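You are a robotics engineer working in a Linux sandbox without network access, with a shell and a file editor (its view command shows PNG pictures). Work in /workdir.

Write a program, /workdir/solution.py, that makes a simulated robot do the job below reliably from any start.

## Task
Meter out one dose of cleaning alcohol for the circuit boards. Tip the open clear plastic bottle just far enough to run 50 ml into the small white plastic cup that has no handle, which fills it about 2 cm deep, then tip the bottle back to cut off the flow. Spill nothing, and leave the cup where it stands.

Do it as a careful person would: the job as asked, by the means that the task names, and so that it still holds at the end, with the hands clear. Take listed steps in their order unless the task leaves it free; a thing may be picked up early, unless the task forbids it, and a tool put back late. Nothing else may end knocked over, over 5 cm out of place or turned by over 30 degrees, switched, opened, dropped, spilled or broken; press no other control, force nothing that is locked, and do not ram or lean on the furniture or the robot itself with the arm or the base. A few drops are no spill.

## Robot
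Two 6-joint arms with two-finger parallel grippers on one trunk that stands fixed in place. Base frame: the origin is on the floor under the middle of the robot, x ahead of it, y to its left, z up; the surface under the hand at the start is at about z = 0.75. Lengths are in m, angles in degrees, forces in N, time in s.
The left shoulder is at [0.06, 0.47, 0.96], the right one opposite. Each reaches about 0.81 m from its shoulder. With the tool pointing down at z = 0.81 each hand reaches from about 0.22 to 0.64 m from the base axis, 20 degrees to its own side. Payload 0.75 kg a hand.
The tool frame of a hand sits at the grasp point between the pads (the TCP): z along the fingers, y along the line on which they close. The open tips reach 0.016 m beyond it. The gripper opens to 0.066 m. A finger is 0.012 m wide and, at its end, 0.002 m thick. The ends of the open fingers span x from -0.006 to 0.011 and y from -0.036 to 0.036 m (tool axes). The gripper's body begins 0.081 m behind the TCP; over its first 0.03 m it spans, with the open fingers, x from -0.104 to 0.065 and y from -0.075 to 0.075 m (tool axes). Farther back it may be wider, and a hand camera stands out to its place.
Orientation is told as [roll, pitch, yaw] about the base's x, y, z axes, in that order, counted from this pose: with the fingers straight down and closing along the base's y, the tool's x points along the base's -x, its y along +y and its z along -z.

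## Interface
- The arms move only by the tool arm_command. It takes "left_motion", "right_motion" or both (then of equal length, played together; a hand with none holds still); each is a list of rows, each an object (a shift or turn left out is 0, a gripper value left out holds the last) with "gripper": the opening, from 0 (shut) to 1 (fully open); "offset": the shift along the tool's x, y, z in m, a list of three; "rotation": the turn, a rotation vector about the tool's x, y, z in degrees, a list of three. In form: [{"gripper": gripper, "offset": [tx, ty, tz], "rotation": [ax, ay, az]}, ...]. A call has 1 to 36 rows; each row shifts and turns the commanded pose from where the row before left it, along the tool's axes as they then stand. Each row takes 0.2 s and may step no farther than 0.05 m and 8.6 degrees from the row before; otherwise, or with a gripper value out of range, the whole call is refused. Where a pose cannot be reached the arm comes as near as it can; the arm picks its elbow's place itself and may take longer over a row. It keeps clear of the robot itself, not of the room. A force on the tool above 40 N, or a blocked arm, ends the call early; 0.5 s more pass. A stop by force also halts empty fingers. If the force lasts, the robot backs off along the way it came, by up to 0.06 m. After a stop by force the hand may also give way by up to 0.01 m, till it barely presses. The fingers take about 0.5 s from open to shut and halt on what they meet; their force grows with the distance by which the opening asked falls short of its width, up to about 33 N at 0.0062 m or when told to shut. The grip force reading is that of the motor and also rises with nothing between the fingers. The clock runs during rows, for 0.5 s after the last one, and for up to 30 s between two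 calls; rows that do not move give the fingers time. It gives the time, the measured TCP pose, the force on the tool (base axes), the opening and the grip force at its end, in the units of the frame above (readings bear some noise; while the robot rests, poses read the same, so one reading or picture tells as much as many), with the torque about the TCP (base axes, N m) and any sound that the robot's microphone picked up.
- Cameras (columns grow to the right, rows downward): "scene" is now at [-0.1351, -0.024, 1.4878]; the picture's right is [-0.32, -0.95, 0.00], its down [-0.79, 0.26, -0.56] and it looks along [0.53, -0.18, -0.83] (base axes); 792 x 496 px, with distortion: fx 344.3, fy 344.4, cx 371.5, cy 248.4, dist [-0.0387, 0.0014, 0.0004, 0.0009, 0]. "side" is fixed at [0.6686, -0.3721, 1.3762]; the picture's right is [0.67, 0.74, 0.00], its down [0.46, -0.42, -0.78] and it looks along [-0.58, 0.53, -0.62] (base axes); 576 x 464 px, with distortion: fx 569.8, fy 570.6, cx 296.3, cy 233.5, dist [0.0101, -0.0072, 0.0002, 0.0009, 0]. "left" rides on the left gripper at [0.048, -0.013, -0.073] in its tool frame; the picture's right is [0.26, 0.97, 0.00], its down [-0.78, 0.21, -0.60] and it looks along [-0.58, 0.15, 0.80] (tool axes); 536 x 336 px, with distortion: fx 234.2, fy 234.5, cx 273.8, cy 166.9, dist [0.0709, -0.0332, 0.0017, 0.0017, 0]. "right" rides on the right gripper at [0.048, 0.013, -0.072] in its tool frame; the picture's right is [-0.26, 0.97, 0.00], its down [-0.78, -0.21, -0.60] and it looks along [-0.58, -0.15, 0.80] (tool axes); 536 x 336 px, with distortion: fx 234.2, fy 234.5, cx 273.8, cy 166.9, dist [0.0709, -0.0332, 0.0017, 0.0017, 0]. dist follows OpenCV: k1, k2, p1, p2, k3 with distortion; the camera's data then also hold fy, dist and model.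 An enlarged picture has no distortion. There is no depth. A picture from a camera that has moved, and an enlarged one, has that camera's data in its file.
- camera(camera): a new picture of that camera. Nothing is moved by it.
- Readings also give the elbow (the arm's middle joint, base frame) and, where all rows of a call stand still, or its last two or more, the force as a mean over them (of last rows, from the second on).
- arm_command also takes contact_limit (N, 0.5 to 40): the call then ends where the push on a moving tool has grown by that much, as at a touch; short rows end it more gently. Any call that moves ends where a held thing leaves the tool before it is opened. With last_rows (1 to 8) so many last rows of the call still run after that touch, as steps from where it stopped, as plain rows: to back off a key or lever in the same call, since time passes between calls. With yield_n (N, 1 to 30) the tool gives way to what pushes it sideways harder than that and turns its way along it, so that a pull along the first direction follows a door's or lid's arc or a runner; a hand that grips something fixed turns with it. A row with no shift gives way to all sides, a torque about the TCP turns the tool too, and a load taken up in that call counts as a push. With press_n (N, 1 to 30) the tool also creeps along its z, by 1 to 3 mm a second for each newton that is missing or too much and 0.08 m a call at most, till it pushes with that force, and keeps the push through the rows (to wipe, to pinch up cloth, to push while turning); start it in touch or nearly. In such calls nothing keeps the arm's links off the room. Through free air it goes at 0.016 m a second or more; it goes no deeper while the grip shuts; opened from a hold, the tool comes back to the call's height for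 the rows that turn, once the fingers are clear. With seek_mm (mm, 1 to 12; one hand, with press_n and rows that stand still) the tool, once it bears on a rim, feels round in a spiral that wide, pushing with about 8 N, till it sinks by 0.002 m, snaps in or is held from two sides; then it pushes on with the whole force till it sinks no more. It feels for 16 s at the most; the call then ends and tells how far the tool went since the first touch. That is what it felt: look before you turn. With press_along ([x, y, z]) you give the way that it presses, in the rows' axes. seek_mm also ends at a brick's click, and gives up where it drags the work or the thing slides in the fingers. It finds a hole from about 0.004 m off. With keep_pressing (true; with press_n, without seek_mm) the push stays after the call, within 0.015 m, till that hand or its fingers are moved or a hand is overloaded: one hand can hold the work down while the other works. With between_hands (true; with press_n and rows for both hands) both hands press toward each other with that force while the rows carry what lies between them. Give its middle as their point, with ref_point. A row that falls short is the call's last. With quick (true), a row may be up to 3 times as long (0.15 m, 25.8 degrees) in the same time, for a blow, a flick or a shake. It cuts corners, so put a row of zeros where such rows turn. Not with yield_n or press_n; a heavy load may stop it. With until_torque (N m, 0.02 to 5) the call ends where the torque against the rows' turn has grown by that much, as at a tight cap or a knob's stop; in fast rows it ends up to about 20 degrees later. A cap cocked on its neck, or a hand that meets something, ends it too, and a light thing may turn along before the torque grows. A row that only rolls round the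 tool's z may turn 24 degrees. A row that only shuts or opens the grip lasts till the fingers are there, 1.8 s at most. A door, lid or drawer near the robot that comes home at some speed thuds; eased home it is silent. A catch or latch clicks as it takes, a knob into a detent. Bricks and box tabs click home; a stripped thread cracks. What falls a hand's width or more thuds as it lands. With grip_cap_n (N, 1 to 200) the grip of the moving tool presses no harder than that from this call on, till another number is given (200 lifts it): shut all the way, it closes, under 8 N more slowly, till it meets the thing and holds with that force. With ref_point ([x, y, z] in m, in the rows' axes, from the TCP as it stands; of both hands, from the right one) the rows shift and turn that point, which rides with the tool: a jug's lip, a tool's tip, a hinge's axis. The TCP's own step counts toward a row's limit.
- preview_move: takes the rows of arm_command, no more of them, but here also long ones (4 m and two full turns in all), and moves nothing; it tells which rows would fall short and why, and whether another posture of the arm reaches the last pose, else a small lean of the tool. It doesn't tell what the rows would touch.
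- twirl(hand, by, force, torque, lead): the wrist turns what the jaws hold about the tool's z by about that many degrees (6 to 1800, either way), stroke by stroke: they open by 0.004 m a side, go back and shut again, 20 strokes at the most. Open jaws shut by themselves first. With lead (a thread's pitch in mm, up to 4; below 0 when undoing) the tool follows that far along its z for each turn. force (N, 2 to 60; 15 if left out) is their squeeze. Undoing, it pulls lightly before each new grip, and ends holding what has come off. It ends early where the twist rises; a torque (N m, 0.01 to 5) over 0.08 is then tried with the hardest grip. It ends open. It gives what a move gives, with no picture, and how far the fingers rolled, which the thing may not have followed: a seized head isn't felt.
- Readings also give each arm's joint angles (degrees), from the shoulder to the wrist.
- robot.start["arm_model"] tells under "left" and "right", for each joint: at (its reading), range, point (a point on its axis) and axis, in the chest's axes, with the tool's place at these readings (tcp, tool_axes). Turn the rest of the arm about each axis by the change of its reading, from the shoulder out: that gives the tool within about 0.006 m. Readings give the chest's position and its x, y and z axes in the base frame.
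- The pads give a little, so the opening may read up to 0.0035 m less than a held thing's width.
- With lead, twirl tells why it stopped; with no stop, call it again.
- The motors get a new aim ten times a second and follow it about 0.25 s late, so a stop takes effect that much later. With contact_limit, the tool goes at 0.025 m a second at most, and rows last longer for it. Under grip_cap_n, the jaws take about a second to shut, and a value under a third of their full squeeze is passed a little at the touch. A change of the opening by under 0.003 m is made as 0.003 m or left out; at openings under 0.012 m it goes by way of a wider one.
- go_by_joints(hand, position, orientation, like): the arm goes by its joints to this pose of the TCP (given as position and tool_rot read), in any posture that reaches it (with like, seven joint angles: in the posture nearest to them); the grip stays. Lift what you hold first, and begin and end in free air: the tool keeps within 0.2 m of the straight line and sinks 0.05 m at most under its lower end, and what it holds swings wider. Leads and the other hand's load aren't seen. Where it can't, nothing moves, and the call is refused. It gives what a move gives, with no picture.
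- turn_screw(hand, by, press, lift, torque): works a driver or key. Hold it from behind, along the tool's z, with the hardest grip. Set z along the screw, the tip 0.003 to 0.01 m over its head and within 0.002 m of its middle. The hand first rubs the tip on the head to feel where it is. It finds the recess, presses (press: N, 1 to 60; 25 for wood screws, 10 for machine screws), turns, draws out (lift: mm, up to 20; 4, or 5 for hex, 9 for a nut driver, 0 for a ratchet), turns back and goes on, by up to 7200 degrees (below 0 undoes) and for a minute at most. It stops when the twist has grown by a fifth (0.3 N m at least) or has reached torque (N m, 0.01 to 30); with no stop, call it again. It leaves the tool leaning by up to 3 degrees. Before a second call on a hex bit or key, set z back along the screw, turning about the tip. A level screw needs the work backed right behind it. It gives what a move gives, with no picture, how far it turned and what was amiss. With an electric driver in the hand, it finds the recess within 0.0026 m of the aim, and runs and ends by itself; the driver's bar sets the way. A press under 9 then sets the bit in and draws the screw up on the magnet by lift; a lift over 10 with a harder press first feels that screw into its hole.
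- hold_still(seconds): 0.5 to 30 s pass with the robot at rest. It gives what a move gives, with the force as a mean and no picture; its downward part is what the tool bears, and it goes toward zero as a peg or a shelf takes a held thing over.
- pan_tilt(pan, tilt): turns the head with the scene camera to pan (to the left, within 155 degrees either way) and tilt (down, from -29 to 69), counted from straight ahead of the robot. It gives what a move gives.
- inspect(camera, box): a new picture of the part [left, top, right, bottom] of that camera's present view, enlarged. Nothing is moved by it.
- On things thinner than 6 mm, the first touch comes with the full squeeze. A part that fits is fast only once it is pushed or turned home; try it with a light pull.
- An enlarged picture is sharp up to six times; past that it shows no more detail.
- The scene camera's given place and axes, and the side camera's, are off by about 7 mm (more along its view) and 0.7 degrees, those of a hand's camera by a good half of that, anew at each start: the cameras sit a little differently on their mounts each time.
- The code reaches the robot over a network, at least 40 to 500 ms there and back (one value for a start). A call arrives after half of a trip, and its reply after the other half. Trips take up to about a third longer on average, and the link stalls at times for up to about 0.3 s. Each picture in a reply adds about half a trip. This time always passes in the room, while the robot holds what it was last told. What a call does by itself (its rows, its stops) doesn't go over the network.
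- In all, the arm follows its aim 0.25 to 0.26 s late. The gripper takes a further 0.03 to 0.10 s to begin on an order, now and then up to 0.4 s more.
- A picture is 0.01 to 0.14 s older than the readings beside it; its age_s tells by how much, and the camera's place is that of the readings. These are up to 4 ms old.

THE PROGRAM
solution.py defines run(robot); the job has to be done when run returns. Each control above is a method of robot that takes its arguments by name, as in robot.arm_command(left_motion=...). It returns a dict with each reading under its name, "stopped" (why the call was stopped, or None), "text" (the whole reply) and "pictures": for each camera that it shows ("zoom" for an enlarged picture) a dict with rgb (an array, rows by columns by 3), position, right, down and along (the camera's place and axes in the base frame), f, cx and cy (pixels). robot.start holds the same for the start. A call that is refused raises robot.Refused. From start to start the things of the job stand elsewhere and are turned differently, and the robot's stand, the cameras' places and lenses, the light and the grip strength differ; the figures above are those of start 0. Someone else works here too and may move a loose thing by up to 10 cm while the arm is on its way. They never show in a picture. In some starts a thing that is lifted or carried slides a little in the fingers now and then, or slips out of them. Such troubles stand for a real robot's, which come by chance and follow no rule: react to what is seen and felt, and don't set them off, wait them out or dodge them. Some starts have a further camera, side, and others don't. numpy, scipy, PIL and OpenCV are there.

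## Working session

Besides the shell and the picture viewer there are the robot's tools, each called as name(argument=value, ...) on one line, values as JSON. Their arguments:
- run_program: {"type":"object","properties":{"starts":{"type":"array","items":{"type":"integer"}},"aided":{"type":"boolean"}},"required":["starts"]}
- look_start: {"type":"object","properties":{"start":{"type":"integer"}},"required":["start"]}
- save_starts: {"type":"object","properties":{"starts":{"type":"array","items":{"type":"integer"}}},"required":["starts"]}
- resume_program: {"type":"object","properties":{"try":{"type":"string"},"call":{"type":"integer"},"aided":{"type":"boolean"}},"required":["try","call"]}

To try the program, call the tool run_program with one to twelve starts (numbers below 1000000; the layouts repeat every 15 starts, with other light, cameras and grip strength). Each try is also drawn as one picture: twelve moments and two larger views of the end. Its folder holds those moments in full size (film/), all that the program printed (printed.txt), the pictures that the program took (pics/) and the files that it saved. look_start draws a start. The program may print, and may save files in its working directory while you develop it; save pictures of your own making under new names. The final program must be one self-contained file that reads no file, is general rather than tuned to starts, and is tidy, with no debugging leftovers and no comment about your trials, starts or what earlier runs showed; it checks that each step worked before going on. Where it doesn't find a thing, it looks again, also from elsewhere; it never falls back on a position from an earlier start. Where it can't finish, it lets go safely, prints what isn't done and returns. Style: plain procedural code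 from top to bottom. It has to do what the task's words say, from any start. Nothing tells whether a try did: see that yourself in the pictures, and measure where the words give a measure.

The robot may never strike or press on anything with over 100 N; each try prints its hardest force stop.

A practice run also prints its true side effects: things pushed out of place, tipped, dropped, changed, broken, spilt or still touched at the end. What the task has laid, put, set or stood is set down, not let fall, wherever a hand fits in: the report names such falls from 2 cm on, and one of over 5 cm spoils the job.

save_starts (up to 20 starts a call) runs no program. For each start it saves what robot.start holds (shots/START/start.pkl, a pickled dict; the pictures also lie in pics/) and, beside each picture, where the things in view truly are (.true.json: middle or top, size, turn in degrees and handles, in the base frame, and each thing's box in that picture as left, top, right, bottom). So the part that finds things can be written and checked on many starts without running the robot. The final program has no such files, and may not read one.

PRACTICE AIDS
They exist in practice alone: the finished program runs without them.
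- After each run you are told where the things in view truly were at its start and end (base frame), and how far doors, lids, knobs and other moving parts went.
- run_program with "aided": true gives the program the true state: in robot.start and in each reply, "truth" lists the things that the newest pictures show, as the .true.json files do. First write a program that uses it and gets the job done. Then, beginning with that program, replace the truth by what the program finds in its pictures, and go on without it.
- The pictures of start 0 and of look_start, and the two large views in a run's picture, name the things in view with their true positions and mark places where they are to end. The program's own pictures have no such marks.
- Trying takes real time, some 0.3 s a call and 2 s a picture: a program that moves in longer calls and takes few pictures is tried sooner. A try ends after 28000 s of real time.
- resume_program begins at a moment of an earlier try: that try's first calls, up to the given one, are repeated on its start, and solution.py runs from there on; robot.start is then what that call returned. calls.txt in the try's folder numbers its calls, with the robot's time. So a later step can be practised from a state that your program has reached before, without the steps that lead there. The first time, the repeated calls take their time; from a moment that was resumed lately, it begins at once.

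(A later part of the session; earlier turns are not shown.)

```bash
cd /workdir/src; cat d_steps* f_run*; cat ../dev/q17.py; cat ../dev/q12.py
```

```text
# ---------------------------------------------------------------- finding

MODELS = {"bottle": bottle_edges, "cup": cup_edges}
# From where the table is searched: the head's pan, or a hand's place over the table.
VIEWS = [("scene", 0), ("scene", -20), ("right", [0.40, -0.16, 0.26]), ("left", [0.40, 0.16, 0.26]),
         ("right", [0.28, -0.12, 0.30]), ("left", [0.28, 0.12, 0.30]), ("scene", 20)]
# A hand's camera and the head's may place the same thing this far apart.
CAMERAS_DIFFER = 0.042


def on_table(bot, camera, whole, model, guess, span):
    """The foot of the thing if an enlarged picture shows it standing near guess, else None."""
    picture = enlarge(bot, camera, whole, guess + 0.05 * UP, 0.085 + span)
    foot, _, share = locate(picture, model, guess, UP, span, 0.024, 3.0)
    if share < SURE + 0.1:
        return None
    sight = foot - picture["position"]
    return foot + sight * (TABLE - foot[2]) / sight[2]


def search(bot, camera, whole, model, tries):
    """The foot of the thing, wherever on the table it stands; None if it isn't seen."""
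    for guess in table_candidates(whole, model, tries):
        foot = on_table(bot, camera, whole, model, guess, 0.012)
        if foot is not None:
            return foot
    return None


def find_things(bot):
    """The feet of the bottle and the cup: by the head's camera, failing that by the hands'."""
    found = dict.fromkeys(MODELS)
    for camera, view in VIEWS:
        if camera == "scene":
            bot["robot"].pan_tilt(pan=view, tilt=56)
        else:
            swing_to(bot, camera, (TABLE * UP + view, aim(0, 100)))
        whole = take(bot, camera)
        for name, model in MODELS.items():
            if found[name] is None:
                found[name] = search(bot, camera, whole, model, 4)
        if camera != "scene":
            swing_to(bot, camera, park_pose(camera))
        missing = [name for name, foot in found.items() if foot is None]
        if not missing:
            return found["bottle"], found["cup"]
    raise Trouble("no standing " + " and no ".join(missing) + " can be seen")


def check_places(bot, plan, names):
    """Raise if the head's camera sees one of these things elsewhere than the plan has it."""
    whole = take(bot, "scene")
    for name in names:
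        foot = on_table(bot, "scene", whole, MODELS[name], plan[name], 0.012)
        if foot is None:
            foot = search(bot, "scene", whole, MODELS[name], 2)
        if foot is not None and np.linalg.norm(foot - plan[name]) > 0.02:
            raise Trouble(f"the {name} has been moved")


def see_bottle(bot, hand, foot, axis, span, tilt_sd):
    """The bottle's foot and axis by a hand's own camera, in the frame of that hand's readings."""
    for more in (0.0, 0.015):
        picture = take_by_hand(bot, hand)
        seen_foot, seen_axis, share = locate(picture, bottle_edges, foot, axis, span + more, span + more, tilt_sd)
        if share > SURE:
            return seen_foot, seen_axis
    raise Trouble("the bottle is not where it was")


def holds_bottle(bot, hand):
    """Whether the fingers are as far apart as the bottle's body is wide."""
    return 0.048 < bot["gap"][hand] < 0.061


def see_grip(bot, hand, held):
    """How the bottle sits in the hand now: its foot and axis in the tool frame.

    Between the pads it can slide along its axis and pivot about the line on which they close.
    """
    if not holds_bottle(bot, hand):
        raise Trouble("the bottle is not in the hand")
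    for _ in range(2):
        picture, (position, axes) = take_by_hand(bot, hand), bot["read"][hand]
        reaches = (0.003, 0.002, 0.001)
        fits = [fit(picture, bottle_edges, position + axes @ held[0], axes @ held[1], reaches, 0.01, 5.0)]
        if fits[0][2] < SURE + 0.2:
            images, guesses = channels(picture, 2.0), []
            for pivot in range(-24, 25, 4):
                foot, axis = (axes @ ry(pivot) @ part for part in level_grip())
                shifts = grid((0.044, 0.002), (0.012, 0.003)) @ [axis, np.cross(axis, axes[:, 1])]
                laid = lay_round(picture, bottle_edges, position + foot, axis)
                scores = shift_scores(picture, images, laid, shifts, 3.5)
                guesses.append((scores.max(), position + foot + shifts[np.argmax(scores)], axis))
            for _, foot, axis in sorted(guesses, key=lambda guess: -guess[0])[:7]:
                fits.append(fit(picture, bottle_edges, foot, axis, reaches, 0.01, 5.0))
        foot, axis, share = max(fits, key=lambda found: found[2])
        if share > SURE:
            return (foot - position) @ axes, axis @ axes
    raise Trouble("the bottle can't be made out in the hand")


def check_seat(bot, plan):
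    """Note how the bottle sits in the hand now, and tell how far its mouth has shifted there since the last look."""
    (old_foot, old_axis), (foot, axis) = plan["held"], see_grip(bot, plan["hand"], plan["held"])
    plan["held"] = (foot, axis)
    if np.linalg.norm(foot + GRIP_Z * axis - GRIP_POINT) > 0.018 or angle_between(axis, level_grip()[1]) > 20:
        raise Trouble("the bottle has slid in the fingers")
    return np.linalg.norm(foot - old_foot + BOTTLE_H * (axis - old_axis))


# ---------------------------------------------------------------- handling the bottle

def grip_for(plan, held, foot, axis):
    return hold_pose(held, foot, turn_onto(UP, axis) @ rz(plan["azimuth"]))


def close_in(bot, plan):
    """Bring the open fingers round the bottle in steps, looking after each."""
    hand = plan["hand"]
    swing_to(bot, hand, hover_pose(plan["bottle"], plan["azimuth"]))
    check_places(bot, plan, ["cup", "bottle"])
    foot, axis = see_bottle(bot, hand, plan["bottle"], UP, 0.036, 3.0)
    if np.linalg.norm(foot - plan["bottle"]) > 0.05:
        raise Trouble("the bottle has been moved")
    plan["stage"] = "near"
    for standoff, slack, span in ((STANDOFF, 0.008, 0.03), (0.06, 0.005, 0.012), (0.035, 0.0025, 0.009),
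                                  (0.015, 0.0025, 0.006), (0.0, 0.0035, 0.006)):
        for _ in range(5):
            steer(bot, hand, backed_off(grip_for(plan, level_grip(), foot, axis), standoff),
                  *((0.02, 4.0) if standoff == STANDOFF else (0.007, 1.5)))
            foot, axis = see_bottle(bot, hand, foot, axis, span, 3.0)
            position, axes = bot["read"][hand]
            miss = (backed_off(grip_for(plan, level_grip(), foot, axis), standoff)[0] - position) @ axes
            if abs(miss[1]) < slack and np.linalg.norm(miss) < slack + 0.004:
                break
        else:
            raise Awkward("the fingers could not be lined up with the bottle")
        if standoff == STANDOFF and np.linalg.norm((foot - plan["bottle"])[:2]) > CAMERAS_DIFFER:
            check_places(bot, plan, ["bottle"])
    plan["home"] = (foot, axis)


def pick_up(bot, plan):
    """Grip the bottle and lift it, checking how it sits in the hand after each."""
    hand = plan["hand"]
    plan["stage"], plan["held"] = "holding", level_grip()
    play(bot, hand, [bot["goal"][hand]] * 2, gripper=0.0, grip_cap_n=GRIP_FORCE)
    check_seat(bot, plan)
    position, axes = bot["read"][hand]
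    plan["home"] = (position + axes @ plan["held"][0], axes @ plan["held"][1])
    move(bot, hand, backed_off(bot["goal"][hand], 0, CARRY + 0.01), 0.012)
    check_seat(bot, plan)
    if bot["read"][hand][0][2] < position[2] + CARRY - 0.035:
        raise Awkward("the hand did not come up")


def carry(bot, plan, pose):
    play(bot, plan["hand"], round_cup(plan["cup"], bot["goal"][plan["hand"]], pose, 0.015, 4.0))


def put_back(bot, plan):
    """Carry the upright bottle back, lower it till the table bears it, and let go."""
    hand, (foot, axis) = plan["hand"], plan["home"]
    above = grip_for(plan, plan["held"], foot + CARRY * UP, axis)
    if np.linalg.norm((above[0] - bot["read"][hand][0])[:2]) > 0.03:
        carry(bot, plan, above)
    for height, step in ((0.065, 0.012), (0.025, 0.008), (0.008, 0.005)):
        steer(bot, hand, grip_for(plan, plan["held"], foot + height * UP, axis), step)
        try:
            plan["held"] = see_grip(bot, hand, plan["held"])
        except Trouble as trouble:
            print(f"Setting the bottle down by feel: {trouble}.")
            break
    down = grip_for(plan, plan["held"], foot, axis)[0][2]
    for _ in range(12):
        if not holds_bottle(bot, hand):
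            raise Trouble("the bottle is not in the hand")
        height = bot["read"][hand][0][2]
        move(bot, hand, backed_off(bot["goal"][hand], 0, -np.clip(height - down + 0.003, 0.003, 0.012)), 0.003)
        if bot["read"][hand][0][2] < down + 0.001 or height - bot["read"][hand][0][2] < 0.001:
            break
    play(bot, hand, [bot["goal"][hand]] * 2, gripper=1.0)
    plan["stage"] = "near"


def let_go(bot, plan):
    """Open a hand that has no hold on the bottle's body. A bottle that hangs by its neck is lowered first."""
    hand, bot["displaced"] = plan["hand"], True
    height = bot["read"][hand][0][2] - plan["home"][0][2]
    if bot["gap"][hand] > 0.015 and height > BOTTLE_H:
        move(bot, hand, backed_off(bot["goal"][hand], 0, BOTTLE_H - height), 0.006)
    play(bot, hand, [bot["goal"][hand]] * 2, gripper=1.0)
    plan["stage"] = "near"
    if height > RING_Z:
        move(bot, hand, backed_off(bot["goal"][hand], 0, 0.08))
        plan["stage"] = "clear"


def withdraw(bot, plan):
    """Raise the open hand a little, so that it clears the cup, and draw it back from the bottle and up."""
    hand = plan["hand"]
    position, axes = bot["goal"][hand]
    away = np.clip(STANDOFF - (plan["bottle"] - position)[:2] @ unit(axes[:2, 2]), 0.0, STANDOFF)
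    raised = backed_off((position, axes), 0, 0.025)
    poses = line((position, axes), raised, 0.007, 2.0) + line(raised, backed_off(raised, away), 0.012, 2.0)
    play(bot, hand, poses + line(poses[-1], hover_pose(plan["bottle"], plan["azimuth"]), 0.025, 5.0))
    plan["stage"] = "clear"


# ---------------------------------------------------------------- the job

def serve(bot, plan):
    """Bring the bottle, which is in the hand, to the cup and pour the dose."""
    carry(bot, plan, hold_pose(plan["held"], *tipped(plan, 0)))
    check_seat(bot, plan)
    watch = post_watcher(bot, plan)
    check_reach(bot, plan)
    line_up(bot, plan, watch)
    pour(bot, plan, watch)


def tidy_up(bot, plan):
    """From wherever the work ended: the bottle upright and set down, both hands parked."""
    hand = plan["hand"]
    for _ in range(5):
        try:
            if plan["tilt"] > 0:
                tip(bot, plan, 0, 3.0)
            if "watch" in plan:
                swing_to(bot, OTHER[hand], park_pose(OTHER[hand]))
            if plan["stage"] == "holding":
                play(bot, hand, [bot["goal"][hand]])
                if holds_bottle(bot, hand):
                    put_back(bot, plan)
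                else:
                    let_go(bot, plan)
            if plan["stage"] == "near":
                withdraw(bot, plan)
            swing_to(bot, hand, park_pose(hand))
            return
        except (Trouble, bot["robot"].Refused) as trouble:
            print(f"While tidying up: {trouble}.")
    raise Trouble("the hands could not be brought clear")


def attempt(bot, plan):
    """Take the bottle, pour from it or move it as the plan says, and tidy up."""
    plan.update(stage="clear", tilt=0.0, shift=np.zeros(3), turn=np.zeros(3))
    try:
        close_in(bot, plan)
        pick_up(bot, plan)
        if "target" in plan:
            foot, axis = plan["home"]
            plan.update(home=(foot + plan["target"] - plan["bottle"], axis), bottle=plan["target"])
            bot["displaced"] = True
        else:
            serve(bot, plan)
    except (Trouble, bot["robot"].Refused) as trouble:
        print(f"Starting over: {trouble}.")
        if isinstance(trouble, Awkward):
            bot["spare"] = min(bot["spare"] + 0.005, 0.03)
    tidy_up(bot, plan)


def next_plan(bot, bottle, cup):
    """The plan for what is still to do, with as much of the arms' reach to spare as is wanted or can be had."""
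    for share in (1.0, 0.55, 0.15):
        places = {"bottle": bottle, "cup": cup, "spare": share * bot["spare"]}
        if bot["poured"] < DOSE - DOSE_SLACK:
            plan = plan_pour(bot["arm"], places) or plan_relay(bot["arm"], places, take(bot, "scene"))
        else:
            plan = plan_carry(bot["arm"], places, bot["origin"])
        if plan:
            return plan
    raise Trouble("no hand can reach where it has to")


def run(robot):
    """Look, plan and try, until the dose is in the cup and the bottle stands in its place."""
    start = robot.start
    bot = {"robot": robot, "mount": {}, "gap": {}, "spare": 0.016, "displaced": False,
           "poured": 0.0, "risen": 0.0, "cut": 0.0,
           "arm": {hand: arm_sizes(start, hand) for hand in OTHER},
           "read": {hand: pose_of(start, hand) for hand in OTHER},
           "goal": {hand: pose_of(start, hand) for hand in OTHER}}
    try:
        for hand in OTHER:
            swing_to(bot, hand, park_pose(hand))
            bot["mount"][hand] = camera_mount(start, hand, take(bot, hand))
        for _ in range(14):
            bottle, cup = find_things(bot)
            # The bottle belongs where it stands, unless the robot itself has left it elsewhere.
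            if not bot["displaced"]:
                bot["origin"] = bottle
            if bot["poured"] >= DOSE - DOSE_SLACK and np.linalg.norm(bottle - bot["origin"]) < 0.035:
                print(f"Done: the cup holds about {bot['poured']:.0f} ml, and the bottle stands in its place.")
                return
            attempt(bot, next_plan(bot, bottle, cup))
        raise Trouble("too many attempts went wrong")
    except (Trouble, robot.Refused) as trouble:
        print(f"Not finished: {trouble}. The cup holds about {bot['poured']:.0f} of {DOSE:.0f} ml.")
from q12 import *
st,b,c=places_of(6); arms={h:arm_sizes(st,h) for h in OTHER}
for dx in (-.035,-.028,-.02,-.012):
  for dy in (-.02,0,.02):
    d=np.array([dx,dy,0]); pl=dict(bottle=b+d,cup=c+d,spare=.0024); o=[]
    for h in OTHER:
        g=grasp_options(arms,h,pl); P=pour_options(arms[h],pl); o.append((h,len(g),len(P),sum(best_watch(arms,h,p)[1] is not None for _,p in P[:30])))
    print(dx,dy,o,job((6,[dx,dy],[dx,dy]))[3:5],flush=True)
import os; os.environ['OMP_NUM_THREADS']='1'; os.environ['OPENBLAS_NUM_THREADS']='1'
exec(open("env.py").read())
from multiprocessing import Pool
def places_of(s):
    st=pickle.load(open(f'/workdir/shots/{s}/start.pkl','rb')); T=json.load(open(glob.glob(f'/workdir/shots/{s}/pics/*scene.true.json')[0]))
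    T=T if isinstance(T,list) else T['things']
    g=lambda n:np.r_[[t for t in T if t['name']==n][0]['centre'][:2],TABLE]
    return st,g('alcohol bottle'),g('weighing cup')
def job(a):
    s,db,dc=a; st,b,c=places_of(s); b=b+np.r_[db,0]; c=c+np.r_[dc,0]; arms={h:arm_sizes(st,h) for h in OTHER}; t=time.time()
    for share in (1,.55,.15):
        pl=dict(bottle=b,cup=c,spare=share*.016)
        p=plan_pour(arms,pl)
        if p: return s,b,c,share,'pour',time.time()-t
        p=plan_relay(arms,pl,st['pictures']['scene'])
        if p: return s,b,c,share,'relay',time.time()-t
    return s,b,c,0,'NONE',time.time()-t
if __name__=='__main__':
    jobs=[(s,d,d) for s in range(15) for d in ([.028,.02],[.028,-.02],[-.028,.02],[-.028,-.02])]
    with Pool(2) as p:
        for r in p.imap(job,jobs):
            if r[3]<1 or r[4]!='pour': print(r,flush=True)
```

```bash
cd /workdir/src; ls; cat dbg.py; cat ../dev/env.py; cat ../dev/q13.py; ls -t y_* | head -20
```

```text
a_head.py
b_vis.py
build.sh
c_plan.py
d_steps.py
dbg.py
e_pour.py
f_run.py
final_copy.txt
x_blind.py
x_grip.py
y_empty.py
z_move.py


# DEBUG
import pickle as _pk
np.set_printoptions(precision=1, suppress=True, linewidth=220)
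_LOG = []
_B = {}
def _truth(name):
    for t in _B.get('truth', []):
        if t['name'] == name: return t
def _t(): return '%5.1f' % _B['time']
def _wrap(name, after):
    f = globals()[name]
    def g(*a, **k):
        if a and isinstance(a[0], dict) and 'robot' in a[0]: _B['bot'] = a[0]
        r = f(*a, **k); after(r, *a, **k); return r
    globals()[name] = g
def _say(*a):
    with open('log.txt', 'a') as f: print(_t(), *a, file=f)
def _n():
    return _B.get('n', 0)
def _loc(r, *a, **k): _B['share'] = r[2]; _B['seen'] = r
_wrap('let_go', lambda r, bot, plan: _say('let_go', plan['stage']))
_wrap('fit', _loc)
_wrap('take', lambda r, *a: None)
_wrap('camera_mount', lambda r, rep, h, p: _say('lens', h, (r['true'] - r['stated']) * 1000))
_wrap('find_things', lambda r, b: _say('found', r[0] * 1000, r[1] * 1000))
_wrap('on_table', lambda r, *a: _say('on_table', a[1], a[3].__name__, None if r is None else r * 1000, '%.2f' % _B['share']))
def _plan(r, *a):
    _B['plan'] = r; _say('plan', {k: r[k] * 1000 if k == 'target' else r[k] for k in ('hand', 'azimuth', 'toward', 'twist', 'target', 'spare') if k in r})
_wrap('next_plan', _plan)
def _lv(r, w, least):
    E = line_strength(w); m = (WALL_Z > .005) & (WALL_Z < .038)
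    _LOG[-1].update(wall=w.astype(np.float16), level=r)
    _say('LEVEL', len(_LOG) - 1, 'tilt %.2f z %.2f(%.1f) ml %.1f' % (_B['plan']['tilt'], r * 1000, np.interp(r, WALL_Z, E) if r else E[m].max(), volume_at(r)))
_wrap('level_in', _lv)
def _sb(r, bot, hand, *a):
    p, R = bot['read'][hand]; t = _truth('alcohol bottle')
    _say('bottle', 'off %.0f' % (1000 * np.linalg.norm((r[0] - _B['plan']['bottle'])[:2])), 'tool', (r[0] + GRIP_Z * r[1] - p) @ R * 1000, 'ang', turn_of(turn_onto(level_grip()[1], r[1] @ R)), '%.2f' % _B['share'], 'sag', (p - bot['goal'][hand][0]) * 1000,
         'gap', bot['gap'][hand], 'F', _B[hand + '_contact_force'], t and (t['centre'], t['tilt']))
_wrap('see_bottle', _sb)
def _sg(r, bot, hand, held):
    t = _truth('alcohol bottle'); f, a = r
    _say('grip z %.1f' % (-f @ a * 1000), (f - a * (f @ a)) * 1000, turn_of(turn_onto(level_grip()[1], a)), '%.2f' % _B['share'], 'gap', bot['gap'][hand], _B[hand + '_grip_force'], t and (t['centre'], t['tilt']))
_wrap('see_grip', _sg)
_wrap('post_watcher', lambda r, bot, plan: _say('watch', 'turn', turn_of(r['turn']), 'off', (r['turn'].T @ (plan['cup'] - r['shift']) - plan['cup']) * 1000, '%.2f' % _B['share']))
def _wp(r, bot, watch, *a):
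    p = _B['plan']
    _LOG.append(dict(picture=dict(r, rgb=cv2.imencode('.png', r['rgb'])[1]), time=_B['time'], plan={k: p[k] for k in p}, truth=_truth('alcohol bottle'), cup=_truth('weighing cup')))
_wrap('watch_picture', _wp)
def _le(r, pic, plan, span):
    t = _truth('alcohol bottle'); Z = rz(plan['toward'])
    _say('lip', len(_LOG) - 1, 'tilt %.1f' % plan['tilt'], r and (r[0] @ Z * 1000, r[1] @ Z), '%.2f' % _B['share'], 'fix', plan['shift'] * 1000, plan['turn'], t and t['tilt'], t and r and ('ERR', (_B['seen'][0] + 0.069 * _B['seen'][1] - plan['cup'] - np.array(t['centre']) + np.r_[_B['cup'][:2], .75]) @ Z * 1000, '%.1f' % angle_between(_B['seen'][1], UP)))
_wrap('lip_error', _le)
_wrap('put_back', lambda r, bot, plan: _say('put', (bot['read'][plan['hand']][0] - grip_for(plan, plan['held'], *plan['home'])[0]) * 1000, (bot['read'][plan['hand']][0] - bot['goal'][plan['hand']][0]) * 1000))
class _Spy:
    def __init__(s, r): s.r = r; s.start = r.start; s.Refused = r.Refused; _B['time'] = 0
    def __getattr__(s, n):
        def g(**k):
            r = getattr(s.r, n)(**k)
            _B.update({k: v for k, v in r.items() if k in ('time', 'left_contact_force', 'right_contact_force', 'left_grip_force', 'right_grip_force') or (k == 'truth' and r.get('pictures'))})
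            if _truth('weighing cup'): _B['cup'] = _truth('weighing cup')['centre']
            if n == 'arm_command' and ('short' in r['text'] or 'reach' in r['text'] or 'sound' in r['text'] or r['stopped']): _say('TEXT', [l for l in r['text'].splitlines() if not l.startswith(('left_', 'right_', 'chest', 'head', 'time'))])
            return r
        return g
_run = run
def run(robot):
    try: _run(_Spy(robot))
    finally: _pk.dump(_LOG, open('log.pkl', 'wb'))
from util import *
import glob,pickle,time,sys
for _f in ('a_head','b_vis','c_plan','d_steps','e_pour'): exec(open(f'/workdir/src/{_f}.py').read())
np.set_printoptions(precision=3,suppress=True,linewidth=200)
def show(c,model,foot,axis,s=1):
    im=bright(c['rgb'],s); P,uv,n,k=lay_round(c,model,foot,axis); off,ok=snap(channels(c,1.0),uv,n,k,4.0); g=ok&(abs(off)<1.6)
    dots(im,uv[g],(0,255,0),s); dots(im,uv[~g],(0,0,255),s); return im
def logs(d):
    L=pickle.load(open(f'/workdir/runs/{d}/log.pkl','rb'))
    for e in L: e['picture']['rgb']=cv2.imdecode(e['picture']['rgb'],1)
    return L
def label(im,t): cv2.putText(im,t,(5,14),0,.5,(0,255,255)); return im
COL=[(200,80,0),(0,140,255),(0,160,0),(0,0,220),(180,0,180),(60,90,140),(0,0,0),(160,160,0),(120,120,120)]
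def plot(curves,xr,yr,title='',W=520,H=260,xs=5,ys=0.1):
    im=np.full((H,W,3),255,np.uint8); X=lambda x:((np.asarray(x)-xr[0])/(xr[1]-xr[0])*W); Y=lambda y:((yr[1]-np.asarray(y))/(yr[1]-yr[0])*H)
    for x in np.arange(np.ceil(xr[0]/xs)*xs,xr[1],xs): cv2.line(im,(int(X(x)),0),(int(X(x)),H),(225,225,225)); cv2.putText(im,'%g'%x,(int(X(x)),H-3),0,.35,(0,0,0))
    for y in np.arange(np.ceil(yr[0]/ys)*ys,yr[1],ys): cv2.line(im,(0,int(Y(y))),(W,int(Y(y))),(225,225,225)); cv2.putText(im,'%g'%round(y,3),(0,int(Y(y))),0,.35,(0,0,0))
    for i,(x,y) in enumerate(curves): cv2.polylines(im,[np.nan_to_num(np.c_[X(x),Y(y)]).clip(-999,2999).astype(np.int32)],False,COL[i%len(COL)],1,cv2.LINE_AA)
    cv2.putText(im,title,(40,14),0,.5,(0,0,0)); cv2.rectangle(im,(0,0),(W-1,H-1),(0,0,0)); return im
from q12 import *
rng=np.random.default_rng(1); jobs=[]
for s in range(15):
    st,b,c=places_of(s); n=0
    for _ in range(200):
        a=rng.uniform(0,6.283); d=rng.uniform(.06,.1)*np.array([np.cos(a),np.sin(a)]); e=rng.normal(0,[.011,.008])
        db,dc=(d,0*d) if n%2 else (0*d,d)
        B,C=b[:2]+db,c[:2]+dc
        if np.linalg.norm(B-C)<.085 or not(.225<B[0]<.54 and .235<C[0]<.53): continue
        jobs.append((s,db+e,dc+e)); n+=1
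        if n==14: break
print(len(jobs))
with Pool(2) as p:
    for r in p.imap(job,jobs):
        if r[3]<1: print(r,flush=True)
y_empty.py
```

```bash
cd /workdir/src; cat b_vis.py e_pour.py
```

```text
# ---------------------------------------------------------------- pictures

# What is expected across an edge: the inner side is bluer, lighter, darker, or just different.
BLUER, LIGHTER, DARKER, DIFFERENT = range(4)
# Added to a picture's values before their logarithm is taken, and the value under which it shows only grain.
VEIL, BLACK = 6, 14


def project(picture, points):
    d = points - picture["position"]
    depth = np.maximum(d @ picture["along"], 1e-3)
    x, y = d @ picture["right"] / depth, d @ picture["down"] / depth
    if "dist" in picture:
        k1, k2, p1, p2, k3 = picture["dist"]
        r2 = np.minimum(x * x + y * y, 2.2)
        k = 1 + r2 * (k1 + r2 * (k2 + r2 * k3))
        x, y = (x * k + 2 * p1 * x * y + p2 * (r2 + 2 * x * x),
                y * k + p1 * (r2 + 2 * y * y) + 2 * p2 * x * y)
    return np.stack([picture["cx"] + picture["f"] * x,
                     picture["cy"] + picture.get("fy", picture["f"]) * y], -1)


def scale_at(picture, point):
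    """Pixels per metre at that point."""
    return picture["f"] / max((point - picture["position"]) @ picture["along"], 0.03)


def take(bot, camera):
    return bot["robot"].camera(camera=camera)["pictures"][camera]


def enlarge(bot, camera, whole, centre, radius):
    """A new, enlarged picture of what lies within radius of centre in the view `whole`."""
    height, width = whole["rgb"].shape[:2]
    half = min(radius * scale_at(whole, centre), height / 2 - 1)
    u, v = np.clip(project(whole, centre), half, [width - 1 - half, height - 1 - half])
    box = [int(u - half), int(v - half), int(u + half), int(v + half)]
    return bot["robot"].inspect(camera=camera, box=box)["pictures"]["zoom"]


def camera_axes(picture):
    return np.column_stack([picture["right"], picture["down"], picture["along"]])


def channels(picture, blur):
    """Lightness and blueness, both logarithmic so that exposure and colour cast drop out."""
    rgb = cv2.GaussianBlur(picture["rgb"].astype(np.float32), (0, 0), blur) + VEIL
    return np.log(rgb.mean(2)), np.log(rgb[..., 2] / rgb[..., 0])


def sample(image, pixels):
    return map_coordinates(image, [pixels[..., 1], pixels[..., 0]], order=1, cval=np.nan)


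def contrast(images, pixels, normals, kinds, gap):
    """How well each of these places shows an edge of its kind."""
    light, blue = (sample(im, pixels - gap * normals) - sample(im, pixels + gap * normals)
                   for im in images)
    both = np.hypot(light, blue)
    return np.nan_to_num(np.select([kinds == BLUER, kinds == LIGHTER, kinds == DARKER],
                                   [np.minimum(both, 2 * blue), light, -light], both))


def edge_points(points, tangents, outward, kind):
    """Rows of ten numbers: a point on an edge, the edge's direction, the way out, its kind."""
    parts = [np.broadcast_to(part, points.shape) for part in (points, tangents, outward)]
    return np.column_stack(parts + [np.full(len(points), kind)])


def around(first, last, count):
    """Radial and tangential directions at even angles about the z axis."""
    a = np.radians(np.linspace(first, last, count))
    return np.c_[np.cos(a), np.sin(a), 0 * a], np.c_[-np.sin(a), np.cos(a), 0 * a]


def arc(radius, z, first, last, count, out, kind):
    radial, tangent = around(first, last, count)
    return edge_points(radius * radial + z * UP, tangent, out[0] * radial + out[1] * UP, kind)


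def flanks(low, high, angle, count, kind):
    """Both outlines of a cone between two (radius, height) pairs."""
    sides = []
    for radial in around(-angle, angle, 2)[0]:
        a, b = (r * radial + z * UP for r, z in (low, high))
        sides.append(edge_points(np.linspace(a, b, count), b - a, radial, kind))
    return np.vstack(sides)


def cup_edges(eye):
    """The cup's edges as seen from eye, which lies in the x-z plane of the cup's own frame."""
    slope = (CUP_RIM_R - CUP_FOOT_R) / CUP_H
    side = np.degrees(np.arccos(np.clip((CUP_FOOT_R + slope * eye[2]) / eye[0], -0.95, 0.95)))
    low, high = ((CUP_FOOT_R + slope * z, z) for z in (0.005, 0.046))
    return np.vstack([arc(CUP_RIM_R, CUP_H, side + 5, 355 - side, 60, (1, 0), BLUER),
                      arc(CUP_FOOT_R, 0, 8 - side, side - 8, 22, (1, 0), BLUER),
                      flanks(low, high, side, 10, BLUER),
                      arc(CUP_MOUTH_R, CUP_H, -45, 45, 22, (-1, 0), LIGHTER)])


def bottle_edges(eye):
    """The same for the bottle: stripe, label, mouth and neck ring."""
    side = np.degrees(np.arccos(min(BOTTLE_R / eye[0], 0.95)))
    low, high = STRIPE_Z
    radial, tangent = around(-105, 105, 22)
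    ring = RING_R * radial + RING_Z * UP
    across = unit(np.cross(tangent, eye - ring))
    return np.vstack([arc(BOTTLE_R, low, 8 - side, side - 8, 28, (0, -1), BLUER),
                      arc(BOTTLE_R, high, 8 - side, side - 8, 28, (0, 1), BLUER),
                      arc(BOTTLE_R, LABEL_Z, 10 - side, side - 10, 12, (0, -1), DIFFERENT),
                      flanks((BOTTLE_R, LABEL_Z + 0.003), (BOTTLE_R, low - 0.002), side, 12, DIFFERENT),
                      flanks((BOTTLE_R, low + 0.001), (BOTTLE_R, high - 0.001), side, 4, BLUER),
                      arc(MOUTH_R, BOTTLE_H, -150, 150, 14, (1, 1), DIFFERENT),
                      edge_points(ring + RING_TUBE * across, tangent, across, BLUER),
                      edge_points(ring - RING_TUBE * across, tangent, -across, BLUER)])


def finger_edges():
    """The outline of both open fingertips in the tool frame."""
    corners = np.array([[0.0106, 0.0314, 0.0124], [0.0001, 0.0320, 0.0137],
                        [-0.0094, 0.0339, -0.020], [0.0152, 0.0462, -0.015]])
    edges = []
    for mirror in ([1, 1, 1], [1, -1, 1]):
        for a, b, count, out in ((0, 1, 6, [0, -0.5, 1]), (1, 2, 12, [-1, 0, 0]), (0, 3, 12, [1, 0.5, 0])):
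            first, last = corners[a] * mirror, corners[b] * mirror
            points = np.linspace(first, last, count + 2)[1:-1]
            edges.append(edge_points(points, last - first, np.multiply(out, mirror), DARKER))
    return np.vstack(edges)


def lay(picture, edges, origin, axes):
    """Put edges into a picture: their points, pixels, outward normals and kinds."""
    points = origin + edges[:, :3] @ axes.T
    pixels = project(picture, points)
    along, out = (project(picture, points + 1e-4 * edges[:, k:k + 3] @ axes.T) - pixels for k in (3, 6))
    normals = unit(along[:, ::-1] * [1, -1] + 1e-12)
    normals *= np.sign((out * normals).sum(1, keepdims=True))
    return points, pixels, normals, edges[:, 9]


def facing(picture, foot, axis):
    """A frame on a round thing: z along its axis, x toward the camera."""
    to_eye = picture["position"] - foot
    x = unit(to_eye - axis * (to_eye @ axis))
    return np.column_stack([x, np.cross(axis, x), axis])


def lay_round(picture, model, foot, axis):
    axes = facing(picture, foot, axis)
    return lay(picture, model((picture["position"] - foot) @ axes), foot, axes)


def grid(*spans):
    """All points of a grid; each span is (half width, step)."""
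    ticks = [np.arange(-round(half / step), round(half / step) + 1) * step for half, step in spans]
    return np.stack(np.meshgrid(*ticks, indexing="ij"), -1).reshape(-1, len(spans))


def shift_scores(picture, images, laid, shifts, gap, most=0.25):
    """How well laid edges match the picture when moved by each of these shifts."""
    points, _, normals, kinds = laid
    pixels = project(picture, points + shifts[:, None])
    return np.clip(contrast(images, pixels, normals, kinds, gap), -0.8 * most, most).mean(1)


def snap(images, pixels, normals, kinds, reach):
    """The distance along each normal to the best edge within reach, and whether there is one."""
    steps = np.arange(-reach, reach + 0.01, 0.5)
    score = contrast(images, pixels[:, None] + steps[:, None] * normals[:, None],
                     normals[:, None], kinds[:, None], 1.0)
    best = np.argmax((score * (1 - 0.4 * (steps / reach) ** 2))[:, 1:-1], 1) + 1
    a, b, c = (score[np.arange(len(best)), best + k] for k in (-1, 0, 1))
    fine = np.clip(0.5 * (a - c) / np.minimum(a - 2 * b + c, -1e-6), -1, 1)
    return steps[best] + 0.5 * fine, (b > 0.05) & (b >= a) & (b >= c)


def fit(picture, model, foot, axis, reaches, depth_sd, tilt_sd):
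    """Refine the foot and the axis of a round thing, seeking its edges within each reach in turn.

    Also returns the share of the edges in view that the picture bears out. Black things, such as a hand, hide them.
    """
    images, first_foot, first_axis = channels(picture, 1.0), foot, axis
    sight = unit(foot - picture["position"])
    for reach in reaches:
        reach = max(2.5, reach * scale_at(picture, foot))
        points, pixels, normals, kinds = lay_round(picture, model, foot, axis)
        offsets, found = snap(images, pixels, normals, kinds, reach)
        across, middle = facing(picture, foot, axis)[:, :2], points.mean(0)

        def moved(x, things):
            return (things - middle) @ turn_by(across @ x[3:]).T + middle + x[:3] / 1000

        def misfit(x):
            miss = ((project(picture, moved(x, points)) - pixels) * normals).sum(1) - offsets
            miss = miss[found] / max(0.7, reach / 5)
            shift = moved(x, foot) - first_foot
            return np.r_[np.sign(miss) * np.sqrt(np.log1p(miss ** 2)), shift / 0.03, shift @ sight / depth_sd,
                         (turn_by(across @ x[3:]) @ axis - first_axis) / np.radians(tilt_sd)]

        x = least_squares(misfit, np.zeros(5), max_nfev=15).x
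        foot, axis = moved(x, foot), turn_by(across @ x[3:]) @ axis
    _, pixels, normals, kinds = lay_round(picture, model, foot, axis)
    offsets, found = snap(images, pixels, normals, kinds, 4.0)
    in_view = sample(images[0], pixels) > np.log(BLACK + VEIL)
    return foot, axis, (in_view & found & (np.abs(offsets) < 1.6)).sum() / max(in_view.sum(), len(pixels) / 2)


def locate(picture, model, foot, axis, span, depth, tilt_sd):
    """Seek a round thing up to span across the view and depth along it from where it is expected."""
    scale = scale_at(picture, foot + 0.05 * axis)
    sight = unit(foot + 0.05 * axis - picture["position"])
    across = unit(np.cross(picture["down"], sight))
    steps = grid((span, 0.003), (span, 0.003), (depth, 0.05 * picture["f"] / scale))
    shifts = steps @ [across, np.cross(sight, across), sight]
    scores = shift_scores(picture, channels(picture, max(1.0, 0.001 * scale)),
                          lay_round(picture, model, foot, axis), shifts, max(1.5, 0.0018 * scale))
    return fit(picture, model, foot + shifts[np.argmax(scores)], axis,
               (0.005, 0.003, 0.002, 0.001), max(depth, 0.002), tilt_sd)


def table_candidates(picture, model, count):
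    """The places on the table where the picture looks most like the thing, best first."""
    images, shifts = channels(picture, 0.9), grid((0.048, 0.004), (0.048, 0.004), (0, 1))
    feet, scores = [], []
    for tile in grid((0.2, 0.1), (0.4, 0.1), (0, 1)) + [0.4, 0, TABLE]:
        feet.append(tile + shifts)
        scores.append(shift_scores(picture, images, lay_round(picture, model, tile, UP), shifts, 1.2))
    feet, scores, best = np.vstack(feet), np.concatenate(scores), []
    for _ in range(count):
        best.append(feet[np.argmax(scores)])
        scores[np.linalg.norm(feet - best[-1], axis=1) < 0.04] = -1
    return best


def camera_mount(start, hand, second):
    """A hand camera's stated and true place and its axes in the tool frame.

    The true place follows from where the open fingers show in two pictures.
    """
    first, (position, axes) = start["pictures"][hand], pose_of(start, hand)
    stated, turn = (first["position"] - position) @ axes, axes.T @ camera_axes(first)
    in_tool = dict(zip(("right", "down", "along"), turn.T), position=stated)

    def best(shifts, blur, gap):
        total = 0
        for picture in (dict(first, **in_tool), dict(second, **in_tool)):
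            laid = lay(picture, finger_edges(), np.zeros(3), np.eye(3))
            total += shift_scores(picture, channels(picture, blur), laid, shifts, gap, 0.7)
        return shifts[np.argmax(total)]

    rough = best(grid(*[(0.011, 0.001)] * 3), 1.0, 2.0)
    return {"stated": stated, "true": stated - best(rough + grid(*[(0.002, 0.0004)] * 3), 0.8, 1.2), "axes": turn}


def take_by_hand(bot, hand):
    """A hand camera's picture, given its true place; it also brings the hand's reading up to date."""
    picture, mount = take(bot, hand), bot["mount"][hand]
    axes = turn_by(turn_of(camera_axes(picture) @ mount["axes"].T))
    position = picture["position"] - axes @ mount["stated"]
    bot["read"][hand] = (position, axes)
    return dict(picture, position=position + axes @ mount["true"])


# ---------------------------------------------------------------- the level in the cup

# The heights at which the cup's far wall is read.
WALL_Z = np.arange(0.0, 0.040, 0.00025)
# While the stream stirs it, the liquid's edge shows this much lower than it will settle.
STIRRED = 0.0018
# The strength from which a line on the wall counts.
CLEAR_LINE = 0.8


def inner_radius(height):
    return np.interp(height, [CUP_FLOOR_Z, CUP_H], [CUP_FLOOR_R, CUP_MOUTH_R])


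def volume_at(height):
    radius, depth = inner_radius(height), max(height - CUP_FLOOR_Z, 0.0)
    return 1e6 * np.pi / 3 * depth * (CUP_FLOOR_R ** 2 + CUP_FLOOR_R * radius + radius ** 2)


def unroll(picture, foot, axis):
    """Lightness and blueness of the cup's far inner wall, by height and angle."""
    radial = around(125, 235, 220)[0] @ facing(picture, foot, axis).T
    pixels = project(picture, foot + inner_radius(WALL_Z)[:, None, None] * radial + WALL_Z[:, None, None] * axis)
    return np.nan_to_num(np.stack([sample(image, pixels) for image in channels(picture, 0.7)], -1))


def line_strength(wall):
    """How far a step or a thin line stands out of the picture's grain at each height of the wall.

    It has to run right round: of ten sectors only the weaker seven count, as the stream and shadows cross a few.
    """
    def filtered(width, order):
        return width ** order * gaussian_filter1d(wall, width, axis=0, order=order, mode="nearest")

    marks = np.dstack([4.2 * filtered(1.7, 1) - 1.68 * filtered(4.25, 1), 3.0 * filtered(2.0, 2)])
    marks = marks.reshape(len(WALL_Z), 10, -1, 4)
    grain = np.linalg.norm(np.median(np.abs(marks[:, :, 4:] - marks[:, :, :-4]), 2), axis=2)
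    grain = np.hypot(gaussian_filter(grain, (8, 0.7), mode="nearest"), 0.04)
    strength = maximum_filter1d(np.linalg.norm(np.median(marks, 2), axis=2) / grain, 5, axis=0)
    return gaussian_filter1d(np.sort(strength, 1)[:, :7].mean(1), 2)


def level_in(wall, least):
    """The height of the topmost line on the wall that has the least strength or more; 0 if there is none."""
    strength = line_strength(wall)
    peaks = [peak for peak in find_peaks(strength, height=least)[0] if 0.005 < WALL_Z[peak] < 0.038]
    return max((WALL_Z[peak] for peak in peaks if strength[peak] > 0.6 * strength[peaks].max()), default=0.0)


# ---------------------------------------------------------------- pouring

# About what a further degree of tilt lets out of the bottle.
ML_PER_DEGREE = 5.7
# The tilt near which a bottle that is a third full begins to run, and that at which it is empty.
LEVEL_TILT, EMPTY_TILT = 88.0, 106.0
# The hand sinks as its joints reverse, so it is sent this much higher as the flow is cut off.
LIFT_AFTER = 0.028


def righted(picture, watch):
    """The watching camera's place corrected so that the cup stands level where the plan has it."""
    turn, shift = watch["turn"], watch["shift"]
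    return dict(picture, position=turn @ picture["position"] + shift,
                **{key: turn @ picture[key] for key in ("right", "down", "along")})


def post_watcher(bot, plan):
    """Bring the other hand's camera over the cup, and find the cup in its picture."""
    watcher = OTHER[plan["hand"]]
    swing_to(bot, watcher, plan["watch"])
    bot["robot"].hold_still(seconds=0.5)
    whole = take(bot, watcher)
    foot, axis, share = locate(whole, cup_edges, plan["cup"], UP, 0.048, 0.024, 4.0)
    if share > SURE:
        picture = enlarge(bot, watcher, whole, foot + 0.03 * UP, 0.055)
        foot, axis, share = fit(picture, cup_edges, foot, axis, (0.006, 0.004, 0.002, 0.001, 0.0005), 0.02, 4.0)
    if share < SURE:
        raise Trouble("the cup is not where it was")
    if np.linalg.norm(foot - plan["cup"]) > CAMERAS_DIFFER:
        check_places(bot, plan, ["cup"])
    turn = turn_onto(axis, UP)
    watch = {"camera": watcher, "turn": turn, "shift": plan["cup"] - turn @ foot}
    watch["whole"] = righted(whole, watch)
    return watch


def watch_picture(bot, watch, centre, radius):
    return righted(enlarge(bot, watch["camera"], watch["whole"], centre, radius), watch)


def look_in_cup(bot, plan, watch):
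    """A picture of the cup and the lip, and the cup's wall unrolled from a closer one."""
    for _ in range(2):
        picture = watch_picture(bot, watch, watch_centre(plan), 0.068)
        foot, axis, share = fit(picture, cup_edges, plan["cup"], UP, (0.002, 0.001), 0.002, 1.0)
        if share > SURE and np.linalg.norm(np.cross(foot - plan["cup"], unit(foot - picture["position"]))) < 0.004:
            wall = foot + facing(picture, foot, axis) @ [-0.024, 0, 0.019]
            return picture, unroll(watch_picture(bot, watch, wall, 0.03), foot, axis)
    raise Trouble("the cup has been moved")


def tip_pose(plan, tilt, shift, turn):
    """The tool's pose for that tilt, with the bottle shifted and turned about its lip."""
    foot, axes = tipped(plan, tilt)
    lip, fix = lip_place(plan, tilt), turn_by(turn)
    return hold_pose(plan["held"], lip + fix @ (foot - lip) + shift, fix @ axes)


def tip(bot, plan, tilt, step, shift=np.zeros(3), turn=np.zeros(3)):
    """Tip the bottle about its lip to this tilt, by step a row, and blend in a correction on the way."""
    count = int(max(abs(tilt - plan["tilt"]) / step - 0.01, np.linalg.norm(shift) / 0.01,
                    np.linalg.norm(turn) / 1.5)) + 1
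    poses = [tip_pose(plan, plan["tilt"] + share * (tilt - plan["tilt"]), plan["shift"] + share * shift,
                      plan["turn"] + share * turn) for share in np.arange(1, count + 1) / count]
    plan.update(tilt=tilt, shift=plan["shift"] + shift, turn=plan["turn"] + turn)
    try:
        play(bot, plan["hand"], poses)
    except Trouble:
        plan["tilt"] = angle_between(bot["read"][plan["hand"]][1] @ plan["held"][1], UP)
        raise


def lip_error(picture, plan, span):
    """The shift and the turn that would bring the bottle, as the picture shows it, to where it belongs."""
    foot, axes = tipped(plan, plan["tilt"])
    foot, axis, share = locate(picture, bottle_edges, foot, axes[:, 2], span, span, 3.0)
    if share < SURE:
        return None
    lip = foot + BOTTLE_H * axis + MOUTH_R * unit(axis * axis[2] - UP)
    return lip_place(plan, plan["tilt"]) - lip, turn_of(turn_onto(axis, axes[:, 2]))


def check_reach(bot, plan):
    """Raise unless the arm has the room to tip the bottle all the way as it sits in the hand now."""
    arm, tilts = bot["arm"][plan["hand"]], range(60, 101, 10)
    spare = min(joints_for(arm, tip_pose(plan, tilt, plan["shift"], plan["turn"]))[1] for tilt in tilts)
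    if spare < 0.004 or tipping_room(arm, dict(plan, spare=0.0), plan["held"], tilts) < 0:
        raise Awkward("the arm can't tip the bottle far enough from this side")


def line_up(bot, plan, watch):
    """Tip the bottle as far as it can't yet run, and bring the lip over the cup by sight."""
    for tilt, span, slack in ((40, 0.042, 0.02), (58, 0.024, 0.005)):
        tip(bot, plan, tilt, 3.0)
        foot, axes = tipped(plan, tilt)
        for _ in range(7):
            if check_seat(bot, plan) > 0.003:
                tip(bot, plan, tilt, 3.0)
            error = lip_error(watch_picture(bot, watch, foot + 0.09 * axes[:, 2], 0.06 + span), plan, span)
            if error is not None:
                tip(bot, plan, tilt, 3.0, 0.8 * error[0], 0.8 * error[1])
                if np.linalg.norm(error[0]) < slack:
                    break
        else:
            raise Awkward("the lip could not be lined up over the cup")
    check_reach(bot, plan)


def let_run(bot, plan, watch, rest):
    """Tip on bit by bit, the slower the fuller the cup, till the dose is in or the bottle shifts in the hand.

    As long as the level isn't seen to rise from rest, the bottle goes only a little farther than it has been.
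    """
    limit = max(bot["cut"], LEVEL_TILT) + min((DOSE - bot["poured"]) / ML_PER_DEGREE, 5.0)
    running, level = False, 0.0
    while plan["tilt"] < (EMPTY_TILT if running else min(limit, EMPTY_TILT)):
        picture, wall = look_in_cup(bot, plan, watch)
        before, level = level, level_in(wall, bot["least line"])
        bot["risen"] = max(bot["risen"], min(before, level))
        if level > rest + 0.001:
            running, bot["poured"] = True, max(bot["poured"], volume_at(level + STIRRED))
        if bot["poured"] > DOSE - 0.5:
            return
        error = lip_error(picture, plan, 0.009)
        miss = 0.0 if error is None else np.linalg.norm(error[0])
        if (error is None or miss > 0.008) and check_seat(bot, plan) > 0.004:
            return
        if running or plan["tilt"] > max(bot["cut"], LEVEL_TILT - 6) - 4:
            step, most = np.clip((DOSE - bot["poured"]) / 25, 0.25, 1.0), 0.003
        else:
            step, most = 2.0, 0.006
        tip(bot, plan, plan["tilt"] + step, 1.0, error[0] * min(0.6, most / miss) if miss > 0.005 else np.zeros(3))
        bot["poured"] += running * step * ML_PER_DEGREE / 2
    bot["robot"].hold_still(seconds=1.0)


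def level_at_rest(bot, plan, watch):
    """The level as it is seen now. A line lower than the liquid was twice seen to stand is not its edge."""
    level = level_in(np.mean([look_in_cup(bot, plan, watch)[1] for _ in range(2)], 0), bot["least line"])
    return level if level > bot["risen"] - 0.0015 else bot["risen"] + STIRRED


def pour(bot, plan, watch):
    """Let the dose run, tip back, and read the level at rest; top up if it falls short."""
    if "least line" in bot:
        rest = level_at_rest(bot, plan, watch)
    else:
        # The cup is still dry, so the liquid's edge has to outdo whatever shows on its wall now.
        shadows = maximum_filter1d(line_strength(look_in_cup(bot, plan, watch)[1]), 9)
        rest, bot["least line"] = 0.0, np.maximum(1.5 * shadows, CLEAR_LINE)
    for burst in range(8):
        bot["poured"] = volume_at(rest)
        if bot["poured"] >= DOSE - DOSE_SLACK:
            return
        if burst > 0:
            check_reach(bot, plan)
            tip(bot, plan, plan["tilt"] + 6, 2.0, -LIFT_AFTER * UP)
        let_run(bot, plan, watch, rest)
        bot["cut"] = plan["tilt"]
        tip(bot, plan, plan["tilt"] - 15, 5.0, LIFT_AFTER * UP)
        bot["robot"].hold_still(seconds=1.5)
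        rest = level_at_rest(bot, plan, watch)
    raise Trouble("the dose did not come together")
```

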